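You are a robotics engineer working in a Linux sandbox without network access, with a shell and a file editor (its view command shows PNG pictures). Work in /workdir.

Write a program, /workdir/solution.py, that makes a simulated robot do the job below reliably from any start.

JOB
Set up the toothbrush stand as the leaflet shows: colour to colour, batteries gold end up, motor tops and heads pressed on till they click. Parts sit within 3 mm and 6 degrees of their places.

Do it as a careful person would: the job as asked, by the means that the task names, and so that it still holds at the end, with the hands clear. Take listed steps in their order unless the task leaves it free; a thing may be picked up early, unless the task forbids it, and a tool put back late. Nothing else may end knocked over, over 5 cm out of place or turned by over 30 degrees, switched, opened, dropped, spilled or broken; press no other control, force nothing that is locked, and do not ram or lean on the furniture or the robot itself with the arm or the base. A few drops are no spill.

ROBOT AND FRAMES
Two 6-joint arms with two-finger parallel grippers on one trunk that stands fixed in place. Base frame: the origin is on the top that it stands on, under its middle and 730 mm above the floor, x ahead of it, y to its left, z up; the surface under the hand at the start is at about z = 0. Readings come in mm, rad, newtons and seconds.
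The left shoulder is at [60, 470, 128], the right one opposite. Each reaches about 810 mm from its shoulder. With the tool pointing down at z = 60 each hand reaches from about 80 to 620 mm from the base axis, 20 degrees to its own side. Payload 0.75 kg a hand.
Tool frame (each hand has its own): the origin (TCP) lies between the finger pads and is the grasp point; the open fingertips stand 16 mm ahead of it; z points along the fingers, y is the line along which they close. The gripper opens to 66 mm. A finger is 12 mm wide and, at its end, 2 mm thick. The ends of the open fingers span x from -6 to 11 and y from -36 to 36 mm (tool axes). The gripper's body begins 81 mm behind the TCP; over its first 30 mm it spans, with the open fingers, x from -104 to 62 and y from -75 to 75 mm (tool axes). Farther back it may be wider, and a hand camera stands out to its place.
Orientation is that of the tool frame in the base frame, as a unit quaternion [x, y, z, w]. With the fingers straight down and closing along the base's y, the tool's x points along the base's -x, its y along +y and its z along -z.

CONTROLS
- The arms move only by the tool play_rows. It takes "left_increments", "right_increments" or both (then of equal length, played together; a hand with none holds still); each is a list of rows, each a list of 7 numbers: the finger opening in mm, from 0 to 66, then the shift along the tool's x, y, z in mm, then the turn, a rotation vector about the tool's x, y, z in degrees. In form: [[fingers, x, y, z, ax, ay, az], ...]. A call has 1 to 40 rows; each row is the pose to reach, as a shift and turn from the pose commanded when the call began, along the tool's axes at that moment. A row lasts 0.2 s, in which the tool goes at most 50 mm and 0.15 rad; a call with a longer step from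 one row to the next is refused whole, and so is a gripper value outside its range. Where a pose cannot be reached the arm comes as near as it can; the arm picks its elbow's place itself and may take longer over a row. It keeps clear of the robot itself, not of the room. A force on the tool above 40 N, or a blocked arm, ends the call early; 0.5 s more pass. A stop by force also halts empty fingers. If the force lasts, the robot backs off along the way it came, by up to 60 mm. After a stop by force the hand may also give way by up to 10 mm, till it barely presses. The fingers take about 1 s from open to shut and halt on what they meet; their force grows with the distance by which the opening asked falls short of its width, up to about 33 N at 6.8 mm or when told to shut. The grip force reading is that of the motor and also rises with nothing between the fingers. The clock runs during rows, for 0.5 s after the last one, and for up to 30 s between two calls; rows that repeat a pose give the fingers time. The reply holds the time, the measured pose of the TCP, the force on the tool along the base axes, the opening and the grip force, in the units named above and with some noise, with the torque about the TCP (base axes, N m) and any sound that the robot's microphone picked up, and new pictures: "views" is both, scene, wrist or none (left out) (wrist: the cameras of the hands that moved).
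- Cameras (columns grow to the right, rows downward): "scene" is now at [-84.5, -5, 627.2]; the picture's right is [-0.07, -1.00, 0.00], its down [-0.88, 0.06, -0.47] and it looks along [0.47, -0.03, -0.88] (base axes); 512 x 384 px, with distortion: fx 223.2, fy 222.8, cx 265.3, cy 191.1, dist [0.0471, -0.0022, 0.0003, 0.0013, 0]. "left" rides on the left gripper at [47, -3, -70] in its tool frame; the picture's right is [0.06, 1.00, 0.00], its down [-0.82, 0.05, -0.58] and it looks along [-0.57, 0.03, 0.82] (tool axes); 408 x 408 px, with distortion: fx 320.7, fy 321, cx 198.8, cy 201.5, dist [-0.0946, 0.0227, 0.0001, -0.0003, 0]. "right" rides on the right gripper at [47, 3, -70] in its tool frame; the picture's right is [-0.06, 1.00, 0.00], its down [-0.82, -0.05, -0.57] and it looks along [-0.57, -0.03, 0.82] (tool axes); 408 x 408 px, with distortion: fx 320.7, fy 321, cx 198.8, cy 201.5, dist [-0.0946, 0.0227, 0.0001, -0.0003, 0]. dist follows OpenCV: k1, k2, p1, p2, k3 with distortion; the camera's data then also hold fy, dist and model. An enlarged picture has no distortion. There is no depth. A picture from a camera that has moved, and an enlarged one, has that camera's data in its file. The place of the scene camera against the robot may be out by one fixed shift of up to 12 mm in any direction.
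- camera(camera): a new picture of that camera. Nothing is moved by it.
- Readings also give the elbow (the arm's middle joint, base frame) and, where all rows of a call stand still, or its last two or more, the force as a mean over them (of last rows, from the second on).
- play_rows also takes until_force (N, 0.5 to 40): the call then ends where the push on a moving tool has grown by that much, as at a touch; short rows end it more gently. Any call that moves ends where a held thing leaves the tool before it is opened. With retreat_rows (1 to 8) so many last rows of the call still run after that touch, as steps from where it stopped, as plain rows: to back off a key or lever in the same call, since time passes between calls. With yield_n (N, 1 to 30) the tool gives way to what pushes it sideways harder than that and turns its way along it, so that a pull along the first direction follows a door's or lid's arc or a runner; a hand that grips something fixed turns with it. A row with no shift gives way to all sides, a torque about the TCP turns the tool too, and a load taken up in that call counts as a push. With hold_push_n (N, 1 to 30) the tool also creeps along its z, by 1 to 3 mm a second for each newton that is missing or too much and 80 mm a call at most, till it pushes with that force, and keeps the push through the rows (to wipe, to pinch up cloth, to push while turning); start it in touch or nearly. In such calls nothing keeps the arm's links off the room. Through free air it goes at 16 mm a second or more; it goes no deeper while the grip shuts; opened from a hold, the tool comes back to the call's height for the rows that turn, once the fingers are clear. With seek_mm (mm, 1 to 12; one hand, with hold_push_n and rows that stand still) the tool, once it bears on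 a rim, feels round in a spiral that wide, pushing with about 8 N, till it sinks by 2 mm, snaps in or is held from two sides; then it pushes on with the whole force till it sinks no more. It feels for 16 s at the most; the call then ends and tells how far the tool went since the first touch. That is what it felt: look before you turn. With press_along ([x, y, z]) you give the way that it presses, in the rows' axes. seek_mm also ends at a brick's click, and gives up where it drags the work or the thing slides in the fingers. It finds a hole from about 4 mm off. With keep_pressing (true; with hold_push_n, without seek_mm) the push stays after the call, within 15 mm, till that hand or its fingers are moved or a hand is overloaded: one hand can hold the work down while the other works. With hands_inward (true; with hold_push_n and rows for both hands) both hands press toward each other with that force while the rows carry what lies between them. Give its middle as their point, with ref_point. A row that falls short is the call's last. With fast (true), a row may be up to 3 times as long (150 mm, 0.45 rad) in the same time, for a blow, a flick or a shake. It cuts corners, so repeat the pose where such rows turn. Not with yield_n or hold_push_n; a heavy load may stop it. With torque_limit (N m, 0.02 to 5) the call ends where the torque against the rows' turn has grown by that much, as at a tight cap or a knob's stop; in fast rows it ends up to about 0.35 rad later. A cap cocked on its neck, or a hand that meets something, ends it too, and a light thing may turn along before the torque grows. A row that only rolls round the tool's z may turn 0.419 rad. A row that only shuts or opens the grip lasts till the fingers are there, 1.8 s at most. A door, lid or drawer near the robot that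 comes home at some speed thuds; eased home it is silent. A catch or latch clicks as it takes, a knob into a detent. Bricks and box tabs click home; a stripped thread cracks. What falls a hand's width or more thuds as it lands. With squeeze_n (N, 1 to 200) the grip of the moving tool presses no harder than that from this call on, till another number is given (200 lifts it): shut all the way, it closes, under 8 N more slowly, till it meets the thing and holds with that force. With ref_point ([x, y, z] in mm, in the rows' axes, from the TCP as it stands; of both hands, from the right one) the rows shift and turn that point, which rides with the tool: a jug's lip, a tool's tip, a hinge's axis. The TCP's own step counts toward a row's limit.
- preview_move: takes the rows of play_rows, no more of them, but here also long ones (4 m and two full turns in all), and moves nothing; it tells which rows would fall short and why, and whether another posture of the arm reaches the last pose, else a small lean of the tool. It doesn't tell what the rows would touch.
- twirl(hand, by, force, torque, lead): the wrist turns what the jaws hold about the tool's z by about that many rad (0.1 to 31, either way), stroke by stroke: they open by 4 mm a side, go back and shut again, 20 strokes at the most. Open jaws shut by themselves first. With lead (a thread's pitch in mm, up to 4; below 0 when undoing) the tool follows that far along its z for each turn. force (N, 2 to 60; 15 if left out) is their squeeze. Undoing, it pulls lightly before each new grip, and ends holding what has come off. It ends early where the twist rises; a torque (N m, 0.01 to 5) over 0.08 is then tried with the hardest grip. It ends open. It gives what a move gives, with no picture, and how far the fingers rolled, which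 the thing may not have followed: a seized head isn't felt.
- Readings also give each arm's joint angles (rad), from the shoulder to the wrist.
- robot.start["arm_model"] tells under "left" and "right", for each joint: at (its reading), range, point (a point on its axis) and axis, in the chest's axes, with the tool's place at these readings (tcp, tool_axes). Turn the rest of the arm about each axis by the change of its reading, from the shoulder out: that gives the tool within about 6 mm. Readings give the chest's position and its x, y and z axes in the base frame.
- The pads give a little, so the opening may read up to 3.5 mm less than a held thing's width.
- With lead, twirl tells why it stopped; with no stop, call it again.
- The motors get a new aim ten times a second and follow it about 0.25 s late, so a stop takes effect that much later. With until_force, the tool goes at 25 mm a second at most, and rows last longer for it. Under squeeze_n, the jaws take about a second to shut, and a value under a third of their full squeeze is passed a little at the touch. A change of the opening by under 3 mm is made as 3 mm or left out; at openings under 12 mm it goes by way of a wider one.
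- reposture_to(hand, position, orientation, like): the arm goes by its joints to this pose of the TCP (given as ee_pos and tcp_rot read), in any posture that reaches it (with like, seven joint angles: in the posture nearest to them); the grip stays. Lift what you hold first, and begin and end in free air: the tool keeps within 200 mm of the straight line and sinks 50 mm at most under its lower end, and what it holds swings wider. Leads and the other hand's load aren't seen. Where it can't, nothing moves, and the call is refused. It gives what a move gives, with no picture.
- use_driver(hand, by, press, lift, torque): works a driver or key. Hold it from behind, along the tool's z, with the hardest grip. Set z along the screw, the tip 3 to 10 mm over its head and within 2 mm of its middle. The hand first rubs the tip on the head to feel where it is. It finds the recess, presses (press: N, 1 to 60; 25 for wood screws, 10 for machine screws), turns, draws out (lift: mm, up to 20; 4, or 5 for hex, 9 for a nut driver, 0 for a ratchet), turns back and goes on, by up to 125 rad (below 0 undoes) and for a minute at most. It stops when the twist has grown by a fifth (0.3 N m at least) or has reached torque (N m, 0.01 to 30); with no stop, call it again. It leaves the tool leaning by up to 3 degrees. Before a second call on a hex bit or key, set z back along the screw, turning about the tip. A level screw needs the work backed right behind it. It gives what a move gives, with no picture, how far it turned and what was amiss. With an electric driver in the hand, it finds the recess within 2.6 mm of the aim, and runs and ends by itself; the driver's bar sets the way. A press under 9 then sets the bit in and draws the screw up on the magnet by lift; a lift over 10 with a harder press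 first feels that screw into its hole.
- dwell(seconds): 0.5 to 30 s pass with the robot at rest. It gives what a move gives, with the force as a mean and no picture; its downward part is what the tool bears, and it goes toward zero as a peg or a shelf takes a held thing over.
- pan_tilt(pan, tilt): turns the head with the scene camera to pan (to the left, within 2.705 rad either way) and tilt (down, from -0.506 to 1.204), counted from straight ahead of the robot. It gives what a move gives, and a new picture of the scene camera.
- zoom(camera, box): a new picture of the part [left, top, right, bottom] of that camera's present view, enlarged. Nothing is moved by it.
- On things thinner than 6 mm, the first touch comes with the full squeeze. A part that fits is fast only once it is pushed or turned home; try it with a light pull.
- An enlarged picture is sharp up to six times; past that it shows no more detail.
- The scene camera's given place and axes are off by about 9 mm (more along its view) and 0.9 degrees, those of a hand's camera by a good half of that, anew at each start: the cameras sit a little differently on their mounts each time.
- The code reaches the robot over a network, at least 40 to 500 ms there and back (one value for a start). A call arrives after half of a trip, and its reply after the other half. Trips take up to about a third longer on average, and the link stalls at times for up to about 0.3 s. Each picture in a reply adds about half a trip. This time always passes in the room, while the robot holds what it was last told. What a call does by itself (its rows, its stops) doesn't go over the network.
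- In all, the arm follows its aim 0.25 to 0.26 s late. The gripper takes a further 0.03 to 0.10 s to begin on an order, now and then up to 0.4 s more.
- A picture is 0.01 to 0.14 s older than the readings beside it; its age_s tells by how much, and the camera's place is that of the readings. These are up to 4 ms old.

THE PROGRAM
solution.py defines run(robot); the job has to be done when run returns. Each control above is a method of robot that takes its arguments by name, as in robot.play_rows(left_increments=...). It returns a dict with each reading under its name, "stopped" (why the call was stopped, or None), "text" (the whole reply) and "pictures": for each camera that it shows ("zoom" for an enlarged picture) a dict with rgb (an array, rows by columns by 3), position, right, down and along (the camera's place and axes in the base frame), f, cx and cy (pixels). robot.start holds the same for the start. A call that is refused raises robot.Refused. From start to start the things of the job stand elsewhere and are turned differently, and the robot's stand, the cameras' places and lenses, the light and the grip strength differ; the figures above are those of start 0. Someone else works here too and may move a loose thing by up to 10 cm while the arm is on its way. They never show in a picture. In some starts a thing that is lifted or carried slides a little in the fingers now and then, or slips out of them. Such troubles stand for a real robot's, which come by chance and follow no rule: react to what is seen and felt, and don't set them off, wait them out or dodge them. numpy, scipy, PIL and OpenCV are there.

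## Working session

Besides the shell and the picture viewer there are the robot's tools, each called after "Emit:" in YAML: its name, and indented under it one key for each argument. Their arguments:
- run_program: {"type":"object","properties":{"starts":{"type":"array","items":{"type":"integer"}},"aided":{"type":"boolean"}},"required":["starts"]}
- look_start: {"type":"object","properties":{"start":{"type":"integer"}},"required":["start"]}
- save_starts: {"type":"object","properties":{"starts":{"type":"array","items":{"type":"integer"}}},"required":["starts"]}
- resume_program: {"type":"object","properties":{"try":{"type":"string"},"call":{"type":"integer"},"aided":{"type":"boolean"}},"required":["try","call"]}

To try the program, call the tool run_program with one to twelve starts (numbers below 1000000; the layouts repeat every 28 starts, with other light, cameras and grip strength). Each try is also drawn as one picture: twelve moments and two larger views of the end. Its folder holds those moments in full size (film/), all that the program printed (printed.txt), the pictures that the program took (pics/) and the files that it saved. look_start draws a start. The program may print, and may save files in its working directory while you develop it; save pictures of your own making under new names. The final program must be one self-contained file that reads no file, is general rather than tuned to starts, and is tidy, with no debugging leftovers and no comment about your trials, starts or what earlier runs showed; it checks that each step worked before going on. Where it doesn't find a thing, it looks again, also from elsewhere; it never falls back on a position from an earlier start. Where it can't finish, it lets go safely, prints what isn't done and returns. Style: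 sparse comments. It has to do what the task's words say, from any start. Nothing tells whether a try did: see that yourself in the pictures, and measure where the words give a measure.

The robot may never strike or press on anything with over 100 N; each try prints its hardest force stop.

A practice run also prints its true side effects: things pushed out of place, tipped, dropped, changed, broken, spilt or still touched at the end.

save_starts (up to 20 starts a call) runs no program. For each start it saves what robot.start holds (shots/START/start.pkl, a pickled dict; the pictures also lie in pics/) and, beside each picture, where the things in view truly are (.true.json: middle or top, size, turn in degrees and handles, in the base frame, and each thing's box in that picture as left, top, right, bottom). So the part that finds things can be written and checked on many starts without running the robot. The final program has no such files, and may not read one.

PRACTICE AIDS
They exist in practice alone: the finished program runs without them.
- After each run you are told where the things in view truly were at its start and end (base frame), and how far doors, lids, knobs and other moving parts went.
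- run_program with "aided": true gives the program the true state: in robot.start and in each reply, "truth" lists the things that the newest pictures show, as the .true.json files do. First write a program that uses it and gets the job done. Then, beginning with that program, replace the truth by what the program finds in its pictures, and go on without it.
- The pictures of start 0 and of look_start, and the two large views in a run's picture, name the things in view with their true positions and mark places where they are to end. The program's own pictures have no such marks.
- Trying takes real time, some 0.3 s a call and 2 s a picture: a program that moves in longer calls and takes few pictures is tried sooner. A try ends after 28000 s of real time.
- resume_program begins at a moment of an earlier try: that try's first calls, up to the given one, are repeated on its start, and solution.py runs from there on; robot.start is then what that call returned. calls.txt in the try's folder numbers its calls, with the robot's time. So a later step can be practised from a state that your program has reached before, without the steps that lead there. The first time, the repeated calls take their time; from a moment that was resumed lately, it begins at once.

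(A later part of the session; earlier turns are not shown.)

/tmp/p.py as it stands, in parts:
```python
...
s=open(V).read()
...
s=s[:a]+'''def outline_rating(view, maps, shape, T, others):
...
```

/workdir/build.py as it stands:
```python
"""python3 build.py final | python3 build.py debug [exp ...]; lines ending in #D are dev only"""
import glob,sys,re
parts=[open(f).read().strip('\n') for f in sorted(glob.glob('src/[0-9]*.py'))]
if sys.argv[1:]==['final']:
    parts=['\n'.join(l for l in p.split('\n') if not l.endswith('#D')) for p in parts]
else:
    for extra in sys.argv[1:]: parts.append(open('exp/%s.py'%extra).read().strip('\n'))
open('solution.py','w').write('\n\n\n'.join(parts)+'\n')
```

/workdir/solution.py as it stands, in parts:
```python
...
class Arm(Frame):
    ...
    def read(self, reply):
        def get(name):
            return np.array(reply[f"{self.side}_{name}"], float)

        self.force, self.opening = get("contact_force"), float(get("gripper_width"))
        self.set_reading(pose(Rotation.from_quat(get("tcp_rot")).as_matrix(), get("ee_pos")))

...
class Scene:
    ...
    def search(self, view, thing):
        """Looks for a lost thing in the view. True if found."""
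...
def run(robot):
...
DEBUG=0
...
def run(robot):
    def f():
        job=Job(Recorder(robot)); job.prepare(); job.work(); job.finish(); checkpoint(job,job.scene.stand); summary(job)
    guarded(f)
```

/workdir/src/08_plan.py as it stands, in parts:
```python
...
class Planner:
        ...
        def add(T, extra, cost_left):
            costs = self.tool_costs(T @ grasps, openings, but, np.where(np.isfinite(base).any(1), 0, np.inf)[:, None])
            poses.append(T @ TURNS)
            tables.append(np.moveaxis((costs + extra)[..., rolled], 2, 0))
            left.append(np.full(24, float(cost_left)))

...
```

```bash
cd /workdir && cat > lint.py <<'E'
import ast,re,collections,subprocess
subprocess.run(['python3','build.py','final'])
src=open('solution.py').read(); tree=ast.parse(src); L=src.split('\n')
print(len(L),'lines; comments',sum('#' in l for l in L),'; lengths >100:',sum(len(l)>100 for l in L),'>110:',sum(len(l)>110 for l in L),'>120:',sum(len(l)>120 for l in L))
for i,l in enumerate(L,1):
    if len(l)>110: print(i,len(l),l.strip()[:60])
    if l!=l.rstrip() or re.search(r'note\(|DEBUG|snap\(|checkpoint|traceback|pickle|open\(',l): print('!!',i,l)
loads=collections.Counter()
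for n in ast.walk(tree):
    if isinstance(n,ast.Name) and isinstance(n.ctx,ast.Load): loads[n.id]+=1
    if isinstance(n,ast.Attribute) and isinstance(n.ctx,ast.Load): loads[n.attr]+=1
for n in ast.walk(tree):
    if isinstance(n,(ast.FunctionDef,ast.ClassDef)) and not loads[n.name] and not n.name.startswith('__'): print('unused def',n.name)
    if isinstance(n,ast.Attribute) and isinstance(n.ctx,ast.Store) and not loads[n.attr]: print('unused attr',n.attr)
    if isinstance(n,(ast.Import,ast.ImportFrom)):
        for a in n.names:
            if not loads[a.asname or a.name]: print('unused import',a.name)
    if isinstance(n,ast.FunctionDef):
        used={m.id for m in ast.walk(n) if isinstance(m,ast.Name) and isinstance(m.ctx,ast.Load)}
        for m in ast.walk(n):
            if isinstance(m,ast.Name) and isinstance(m.ctx,ast.Store) and m.id not in used and m.id!='_': print('unused local',n.name,m.id,m.lineno)
        for a in n.args.args:
            if a.arg not in used: print('unused arg',n.name,a.arg)
for n in tree.body:
    if isinstance(n,ast.Assign):
        for m in ast.walk(n):
            if isinstance(m,ast.Name) and isinstance(m.ctx,ast.Store) and not loads[m.id]: print('unused global',m.id)
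# defaults never overridden
calls=collections.defaultdict(list)
for n in ast.walk(tree):
    if isinstance(n,ast.Call): calls[getattr(n.func,'attr',getattr(n.func,'id',None))].append(n)
for n in ast.walk(tree):
    if isinstance(n,ast.FunctionDef) and n.args.defaults and n.name!='__init__':
        names=[a.arg for a in n.args.args if a.arg!='self']
        for k in range(len(names)-len(n.args.defaults),len(names)):
            if not any(len(c.args)>k or any(isinstance(a,ast.Starred) for a in c.args) or names[k] in [w.arg for w in c.keywords] for c in calls[n.name]): print('default never given',n.name,names[k])
E
python3 lint.py; grep -n '#' solution.py | cut -c1-150
```

```text
2651 lines; comments 23 ; lengths >100: 72 >110: 13 >120: 0
1057 112 return max(((rating(fit[0])(fit[0]), fit) for fit in fits if
1062 115 starts = sorted((best_pose(at, widened(step), rating(at), 48
1388 111 return fit and fit[2] > 0.5 and skin_agreement(view, shape, 
1478 111 aims, grips = np.vstack([nudged(self.aim, shares * lead), ai
1603 115 picture = self.robot.zoom(camera="scene", box=np.r_[at - hal
1645 114 ([-1.4, -20.2, -26, -26], [8.5, 23, 30, 32], [0, 5.1, 6.3, 6
1836 118 costs = self.tool_costs(T @ grasps, openings, but, np.where(
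1898 113 spheres = np.unique(np.vstack([hand_spheres(round(width)) fo
1934 117 need = np.minimum(room[0] + 0.15 * (gone - 30).clip(0), room
1994 111 PERCHING, PRESSING = (3, 5, 6.5, 7.5), (6, 10, 14, 18, 23, 2
2109 114 if thing.kind == "tube" and not thing.faced and self.scene.s
2368 111 if not part.faced or tilt_of(part.pose()) > 0.1 or self.is_p
2483 117 poses = np.array([(pose(p=spot) @ TURNS, [lying(part, T, spo
unused arg slopes self
unused arg measure self
unused arg carried self
unused local grasp reply 2265
unused arg bear_down self
default never given flat z
default never given piece top
default never given room most
default never given way_out but
97:# Solid models. A thing's z is its upright axis and its front is -x.
318:# Pictures. A colour is described by log(R/G), log(G/B) and the log of its brightness.
320:TINTS = [  # class, share of a usual picture, mean, standard deviations, their correlation
363:IN_SHADE = AGREEMENT.copy()  # under the hand, white may look as dark as black
641:# The filter. Frames hang on each other, and each adds its errors to one covariance.
721:# Kinematics. Joints: waist, shoulder, elbow, forearm roll, wrist pitch, tool roll.
726:STRETCHED = 0.62  # with a straighter elbow than this, the force readings are of no use
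729:LIMBS = {  # rough solids, by the frame of links() that they ride on
851:# The things on the table: finding them in a picture and following them.
854:PAD = np.array([3.5, 0, 12])  # where the fingers pinch, in the tool frame
1398:# Moving a hand and taking pictures.
1401:STIFFNESS = np.array([87, 265, 227, 45, 75, 25]) * 1000.0  # of the joints, in N mm per rad
1615:# Planning: grasps, places to set a part down on the way, and routes that keep clear.
1618:BODY = np.array(  # spheres (x, y, z, radius) round the rail, the cameras and the wrist
1623:GRASPS = {  # heights on the axis with their costs, bites (how far the fingers pass the axis), squeeze
1987:# The job.
1994:PERCHING, PRESSING = (3, 5, 6.5, 7.5), (6, 10, 14, 18, 23, 28)  # pushes in N, short of the snap and through it
2054:    # Looking
2201:    # Moving
2253:            if self.planner.hand_room(T, opening, [part]) < 2:  # keep the planned lean, which has room
2354:        part.clicked |= bool(self.offset(part)[1] < 0.5)  # a click between two calls goes unheard
2412:        if abs(stroke) > DEG:  # borne down on, the handle does not turn along
2506:    # Deciding
```

```bash
cd /workdir && cp -r src src_bak11 && cat > /tmp/wrap.py <<'E'
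import tokenize,io,glob,ast
W=100
PRI={',':0,'for':-1,'if':0,'else':0,'or':1,'and':2,'|':3,'&':3,'+':4,'-':4,'*':6,'/':6,'@':6}
for f in sorted(glob.glob('src/0*.py')):
    s0=s=open(f).read(); skip=set()
    while True:
        L=s.split('\n')
        i=next((i for i,l in enumerate(L) if len(l)>W and not l.endswith('#D') and l not in skip),None)
        if i is None: break
        toks=list(tokenize.generate_tokens(io.StringIO(s).readline)); stack=[]; c=[]; first=None; prev=None; new=True
        for t in toks:
            if t.start[0]>i+1: break
            if new and t.type not in (tokenize.INDENT,tokenize.DEDENT,tokenize.NL,tokenize.COMMENT): first=t; new=False
            if t.type==tokenize.NEWLINE: new=True
            if t.start[0]==i+1 and prev and prev.end[0]==i+1 and t.type!=tokenize.COMMENT and t.string.strip():
                spaced=t.start[1]>prev.end[1]; op=None
                if prev.string==',' and stack and stack[-1][1]: op=','
                elif t.string in PRI and t.string!=',' and spaced and prev.string not in (',','=') and L[i][t.end[1]]==' ' and t is not first: op=t.string
                if op:
                    ind=stack[-1][0] if stack else first.start[1]+(8 if first.string in('if','elif','for','while') else 4)
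                    a=L[i][:prev.end[1]]+('' if stack else ' \\'); b=' '*ind+L[i][t.start[1]:]
                    if len(a)<=W and len(b)<=W and len(b.strip())>8: c.append((len(stack)*4+PRI[op]+(7 if not stack else 0)+abs(len(a)-80)/40,a,b))
            if t.type==tokenize.OP and t.string in '([{': stack.append((t.end[1],not(t.string=='[' and t.start==prev.end and prev.string not in '([c_r_')))
            if t.type==tokenize.OP and t.string in ')]}': stack.pop()
            prev=t
        if not c or '  # ' in L[i]: print('SKIP',f[4:6],L[i]); skip.add(L[i]); continue
        _,a,b=min(c); L[i:i+1]=[a,b]; s='\n'.join(L); print(a[4:]);print(b[4:])
    assert ast.dump(ast.parse(s))==ast.dump(ast.parse(s0)); open(f,'w').write(s)
E
python3 /tmp/wrap.py
```

```text
 = np.array([(16, 14.5, 14.5), (40, 13.4, 16.2), (63, 10.6, 18), (87, 6, 19.8),
             (110, 0.6, 21.5)])
return "box", np.array([x0 + x1, y0 + y1, z0 + z1]) / 2, np.array([x1 - x0,
                                                                   y1 - y0, z1 - z0]) / 2
return Shape(lathe([(0, 6.4, BLACK), (0.6, 7, BLACK), (36, 7.1, GOLD),
                    (48.3, 7.2, BLACK), (49, 6.5)])
return Shape(lathe([(0, 24, ORANGE), (75, 28)]) + [patch(75, 25.6, HOLE)],
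             [post(0, 75, 24, 28)], True)
    order = np.argsort((tries ** 2).sum(1) * np.abs(score).max() / 300
                       - score)[:max(20, count // 16)]
return best_pose(T, prior, lambda poses, _: skin_scores(view, shape, poses, mask, cell),
                 count)[0]
return np.array([[cv2.GaussianBlur(cv2.dilate(layer, np.ones((size, size))),
                                   (0, 0), 0.5 + size / 3)
    turning = np.abs((normal * swing).sum(1)) > 0.25 * scale \
        * np.hypot(*points.T[:2]).clip(0, 15)
lean = np.arctan2(np.hypot(x, y), z) - np.arctan2(FORE * np.sin(bend),
                                                  UPPER + FORE * np.cos(bend))
    return pose(frame(EZ, np.cross(self.local[1, :3], EZ)),
                EZ * point(inverse(self.local), PAD)[2])
        return max(((rating(fit[0])(fit[0]), fit)
                    for fit in fits if borne_out(shaded, shape, fit, others)),
    starts = sorted((best_pose(at, widened(step), rating(at), 480) for at in rolls),
                    key=lambda pair: -pair[1])
SKIP 06         """Measures where round a part its button or its bristles are, or notes where they are not."""
    top = self.on_table(camera[:3, 3] - rays * camera[2, 3] / np.minimum(rays[..., 2:],
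                                                                         -0.01), 8)
    step = max(2, int(view.f / max(eye[2] * 1.2, 60) * (0.4 * thing.girth[0, 1]
                                                        if is_part else 12)))
        rays = rays[self.leaflet.distance(eye + rays * (thing.spot[2] + 15 - eye[2])
                                          / rays[:, 2:]) > 0]
        scores = np.concatenate([skin_scores(view, thing.shape, some,
                                             slice(None, None, 6), cell)
        while len(order) and len(families) < (9 if width
                                              else 6) - 3 * few and scores[order[0]] > 0:
            alike = (apart < thing.shape.radius * 0.6) & (R[order, :, 2]
                                                          @ R[order[0], :, 2] > 0.93)
            crowded = (np.linalg.norm(places - places[-1],
                                      axis=1) < thing.shape.radius).sum() > 3
                 + [other.distance(points).min() + 3
                    for other in self.known([thing] + self.boards)])
            fit = fit_edges(view, shape, T, prior, start, others, 5
                            if thing in self.parts else 16)
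    self.take_in(view, part,
                 fit_edges(view, shape, expected, prior, fit[0], others, 3) or fit, others)
return fit and fit[2] > 0.5 and skin_agreement(view, shape, fit[0],
                                               others)[0] > min(0.1, 1.4 - 2 * fit[2])
return miss @ np.linalg.solve(H @ (prior + np.diag(spread(0.3, 0.5) ** 2)) @ H.T
                              + np.eye(6), miss)
masses = [(1, 0.8, elbow / 2), (3, 0.9, (elbow + wrist) / 2),
          (6, 1.0, 0.6 * wrist + 0.4 * tool)]
return sum(-0.00981 * mass * (motion[2] + np.cross(motion[3:].T, at)[:, 2])
           * (np.arange(6) < n + 1)
        aims, grips = np.vstack([nudged(self.aim, shares * lead),
                                 aims]), np.r_[[self.grip] * count, grips]
        at = wide["f"] * ray * (1 + k1 * (ray @ ray) + k2 * (ray @ ray) ** 2) + (wide["cx"],
                                                                                 wide["cy"])
        picture = self.robot.zoom(camera="scene",
                                  box=np.r_[at - half, at + half].tolist())["pictures"]["zoom"]
        to_whole = np.c_[np.eye(2) * scale,
                         centre - scale * np.array([picture["cx"], picture["cy"]])]
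+ [(x, y, z, 20) for x, z in ((-88, -108), (-88, -122), (-64, -112), (-40, -110))
   for y in (-9, 9)]
SKIP 08 GRASPS = {  # heights on the axis with their costs, bites (how far the fingers pass the axis), squeeze
S = np.array([0] + [s * a for a in (15, 30, 40, 50, 60, 75, 90, 115, 135)
                    for s in (-1, 1)]) * DEG
                        ([-1.4, -20.2, -26, -26], [8.5, 23, 30, 32],
                         [0, 5.1, 6.3, 6.3], [1.8, 23.3, 29, 32]))
    room = np.min([block_distance(block, points) for block in part.shape.blocks],
                  0) - spheres[:, 3]
        bad = (elbow < STRETCHED
               + (4 - slack) / 100) | (margin < (8 - slack) * DEG) | (x < -5 * slack)
            costs[:, at] += np.where(room > 1.5 - slack,
                                     12 / np.maximum(room, 1) ** 1.5, np.inf)
    grid = grid[(scene.ground(grid, span) == scene.ground(grid, -span))
                & (grid[:, 2] < PLATE_Z)]
                   for t in scene.known([part])] + [block_distance(b, over[:, 1])
                                                    for b in self.own], 0)
    after = self.tool_costs(part.pose() @ stroke @ grasps, opening_for(part, grasps),
                            [part], base)
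        costs = self.tool_costs(T @ grasps, openings, but,
                                np.where(np.isfinite(base).any(1), 0, np.inf)[:, None])
    room -= 20 * np.isinf([self.posture_cost(hand, tools[:, -1], 0)
                           for hand in self.scene.arms]).all(0)
SKIP 08         """The pose on the way to the grasp T for a first look, before the fingers are round anything."""
    spheres = np.unique(np.vstack([hand_spheres(round(width))
                                   for width in (hand.opening, opening)]), axis=0)
        path = np.vstack([hand.line(a), between(hand.solve(a), hand.solve(b), detour),
                          hand.line(T, b)])
        room = np.minimum(room, self.room(apply(frames[2], EX * [[150], [200], [250]]),
                                          38, [hand.held]))
        need = np.minimum(room[0] + 0.15 * (gone - 30).clip(0),
                          room[-1] + 0.15 * (gone[-1] - gone - 30).clip(0))
        ways.append(((room - need.clip(None, 16)).min(),
                     (room - need.clip(None, 2)).min(), path))
    _, least, path = max(ways, key=lambda way: way[0] + 3 * min(way[1], 0),
                         default=(0, -9, None))
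        cost += 5 * np.maximum(unit(sight * [1, 1, 0]) @ unit(T[:3, :3] @ SIGHT * [1, 1, 0])
                               - 0.5, 0)
SKIP 09 PERCHING, PRESSING = (3, 5, 6.5, 7.5), (6, 10, 14, 18, 23, 28)  # pushes in N, short of the snap and through it
    return aside < 5 and up < 3.5 and tilt < 6 * DEG and (part.clicked
                                                          or part.kind not in SNAPPING)
    if scene.stand.state != "lost" and not seen[scene.stand] \
            and scene.search_again(view, scene.stand):
        if seen.get(part) is False and (part.state == "loose"
                                        or in_stand and seen[scene.stand]):
SKIP 09         """Takes a picture with the hand's camera. Returns whether the thing is where it should be."""
    if thing.kind == "tube" and not thing.faced \
            and self.scene.search_again(view, thing, self.seat(thing)[1]):
    if astray and thing in self.scene.parts and not thing.parent \
            and self.scene.search_again(view, thing):
SKIP 09             if self.planner.hand_room(T, opening, [part]) < 2:  # keep the planned lean, which has room
    costs = self.planner.tool_costs(tools, opening, [part], left,
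                                    3)[self.hands.index(hand)] + left
                hand.drive(hand.line(tool(1 if part.kind == "battery" else -2)),
                           0.2, free=False)
            if part.clicked or off()[2] < deep and (straight or part.kind != "head"
                                                    or attempt > 2):
    if not part.faced or tilt_of(part.pose()) > 0.1 \
            or self.is_perched(part) and not self.knows_turn(part):
SKIP 09         """Lines a perched head up with its handle and, unless that was a wide turn, presses it on."""
            hand.push(hand.solve(start @ flat(0, 0, angle) @ inverse(head.local)),
                      start[:3, 3], 4)
SKIP 09         """Grips a part in its seat. Returns the hand and as much of the angle as one stroke allows."""
    return self.grasp(part,
                      lambda: self.planner.plan_twist(part, flat(0, 0, stroke)))[0], stroke
    poses = np.array([(pose(p=spot) @ TURNS, [lying(part, T, spot) for T in TURNS],
                       moved(TURNS @ hanging, spot))
    below = {"battery": ["handle"], "top": ["handle", "battery"],
             "head": ["top"]}.get(part.kind, [])
    others = [p for p in self.scene.parts
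              if p is not part and p.state == "loose" and p.turns < MAX_TURNS]
    others = [p for p in self.scene.parts
              if p is not part and p.state == "loose" and p.turns < MAX_TURNS]
            or {p: self.planner.plan(p, self.seat(p)[1])[0]
                for p in parts if p.state == "loose"}
```

```bash
cd /workdir && grep -n -B3 -A3 'y1 - y0, z1\|(48.3, 7.2\|def piece\|(tries \*\* 2)\|cv2.GaussianBlur(cv2.dilate\|turning = np.abs\|lean = np.arctan2\|lambda poses, _: skin' src/0[2345]*.py | cut -d- -f2- | cut -c1-120; grep -n 'piece(' src/*.py | cut -c1-140; grep -n 'Measures where round' -A22 src/06_scene.py
```

```text
27-                      for i, (x, y) in enumerate(middles)])
28-
29-
src/02_shapes.py:30:def piece(low, high, side, bottom=None, top=None):
31-    return low, high, [side] * SIDES + [side if bottom is None else bottom,
32-                                        side if top is None else top]
33-
-
132-
133-def box(x0, x1, y0, y1, z0, z1):
134-    return "box", np.array([x0 + x1, y0 + y1, z0 + z1]) / 2, np.array([x1 - x0,
 y0, z1 - z0]) / 2
136-
137-
138-def handle_shape(colour, with_button=False):
-
145-
146-def battery_shape():
147-    return Shape(lathe([(0, 6.4, BLACK), (0.6, 7, BLACK), (36, 7.1, GOLD),
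src/02_shapes.py:148:                        (48.3, 7.2, BLACK), (49, 6.5)])
149-                 + lathe([(49, 2.7, OTHER), (50.3, 2.7)]) + [patch(0, 5, OTHER)],
150-                 [post(0, 50, 7)], True)
151-
-
181-        tries = mean + rng.normal(size=(count, 6)) @ shape_of.T
182-        tries[0] = mean
183-        score = rate(nudged(T, tries @ root.T), k)
src/03_vision.py:184:        order = np.argsort((tries ** 2).sum(1) * np.abs(score).max() / 300
185-                           - score)[:max(20, count // 16)]
186-        mean = tries[order].mean(0)
187-        shape_of = np.linalg.cholesky(np.cov(tries[order].T) + 0.15 * shape_of @ shape_of.T)
-
190-
191-def align(view, shape, T, prior, mask=slice(None), cell=None, count=160):
192-    """The pose within the prior whose colours fit best."""
src/03_vision.py:193:    return best_pose(T, prior, lambda poses, _: skin_scores(view, shape, poses, mask, cell),
194-                     count)[0]
195-
196-
-
202-                       for a in np.float32(np.arange(8) * np.pi / 8)])
203-    most = slopes.max(0) + 1e-6
204-    maps = np.clip((most - 0.12) / 0.35, 0, 1) * (slopes / most) ** 8
src/03_vision.py:205:    return np.array([[cv2.GaussianBlur(cv2.dilate(layer, np.ones((size, size))),
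206-                                       (0, 0), 0.5 + size / 3)
207-                      for layer in maps] for size in (7, 3, 1)])
208-
-
301-        sure = sure * min(1, shape.pitch * scale / 3) / 0.6 ** 2
302-        target = (pixels * normal).sum(1) + offset
303-        swing = view.slopes(T, points)[:, :, 5]
src/03_vision.py:304:        turning = np.abs((normal * swing).sum(1)) > 0.25 * scale \
305-            * np.hypot(*points.T[:2]).clip(0, 15)
306-        turning &= not shape.is_round
307-        for width in tolerance * np.array([3, 2, 1.4, 1, 1]):
-
48-    far = np.sqrt(x * x + y * y + z * z)
49-    bend = np.arccos(np.clip((far ** 2 - UPPER ** 2 - FORE ** 2) / (2 * UPPER * FORE), -1, 1))
50-    bend = np.maximum(bend, least_elbow - CRANK)
 np.arctan2(FORE * np.sin(bend),
52-                                                      UPPER + FORE * np.cos(bend))
53-    waist = np.arctan2(y, x)
54-    fore = about(EZ, waist) @ about(EY, lean + bend - np.pi / 2)
src/02_shapes.py:30:def piece(low, high, side, bottom=None, top=None):
src/02_shapes.py:37:    return [piece(ring(a[0], a[1], at=at), ring(b[0], b[1], at=at), a[2])
src/02_shapes.py:42:    return piece(ring(z - 0.03, radius, at=at), ring(z + 0.03, radius, at=at), colour)
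src/02_shapes.py:141:    button = [piece(sideways(-14.3, BUTTON_Z, 3, 4), sideways(-12.2, BUTTON_Z, 5.5, 7.5), OTHER)]
src/02_shapes.py:162:    brush = [piece(sideways(-2.1, BRUSH_Z, 6.85), sideways(3.2, BRUSH_Z, 6.85), WHITE),
src/02_shapes.py:163:             piece(sideways(-10.35, BRUSH_Z, 5.95), sideways(-2.1, BRUSH_Z, 5.95), WHITE, OTHER)]
src/02_shapes.py:174:    body = [piece(ring(*a), ring(*b), TEAL) for a, b in zip(TUBE, TUBE[1:])]
src/02_shapes.py:185:    pieces = [piece(plate(0, 0), plate(PLATE_Z - 1.5, 0), WHITE),
src/02_shapes.py:186:              piece(plate(PLATE_Z - 1.5, 0), plate(PLATE_Z, 1.5), WHITE)]
src/02_shapes.py:199:    return Shape([piece(square(0, -h, h, -h, h), square(BOARD_Z, -h, h, -h, h), BOARD)]
src/02_shapes.py:206:    return Shape([piece(square(0, 0, run + 26, -h, h), square(LEAFLET_Z, run - 1, run + 1, -h, h),
src/02_shapes.py:221:        pieces += [piece(low, high, OTHER if i else BLACK)
src/05_arm.py:10:    1: Shape([piece(ring(0, 60), ring(UPPER + 40, 60), OTHER)]),
src/05_arm.py:11:    2: Shape([piece(sideways(-40, 0, 50), sideways(FORE + 30, 0, 50), OTHER)]),
src/05_arm.py:12:    6: Shape([piece(square(-137, -109, 20, -27, 27), square(-90, -109, 20, -27, 27), OTHER),
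src/05_arm.py:13:              piece(square(-105, -38, 32, -77, 77), square(-72, -38, 32, -77, 77), OTHER),
src/05_arm.py:14:              piece(square(-110, 20, 66, -18, 18), square(-66, 20, 66, -18, 18), OTHER),
src/05_arm.py:15:              piece(ring(-HAND, 48), ring(-100, 48), OTHER)])}
285:        """Measures where round a part its button or its bristles are, or notes where they are not."""
286-        T = inverse(view.camera.pose()) @ part.pose()
287-        eye = inverse(T)[:3, 3] - EZ * BUTTON_Z
288-        size = view.f / np.linalg.norm(eye) * np.hypot(*unit(eye)[:2])
289-        if size < 0.5:
290-            return
291-        score = (button_scores if part.kind == "handle" else tuft_scores)(view, part, T, others)
292-        best = score.argmax()
293-        part.unseen &= score > -0.3
294-        half_hidden = not (score[best - 12] and score[best - 348])
295-        if half_hidden or score[best] < 0.3:
296-            return
297-        angle = best - 180 + np.average(wrap(np.arange(360) - best, 360),
298-                                        weights=np.maximum(score - 0.85 * score[best], 0))
299-        sigma = (2.7 + 0.7 / size - 2 * unit(eye[:2]) @ CIRCLE[best, :2]) / score[best] * DEG
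300-        sigma *= 0.7 if part.kind == "head" else 0.9
301-        measured = T @ flat(0, 0, angle * DEG)
302-        if part.shape.is_round:
303-            part.local = part.local @ inverse(T) @ measured
304-            part.loosen(spread(0, [0, 0, 20]))
305-            part.shape = handle_shape(part.key, True)
306-        elif (angle * DEG / 2.5) ** 2 > sigma ** 2 + self.belief.doubt(view.camera, part)[5, 5]:
307-            if part.faced and score[best] < 0.55:
```

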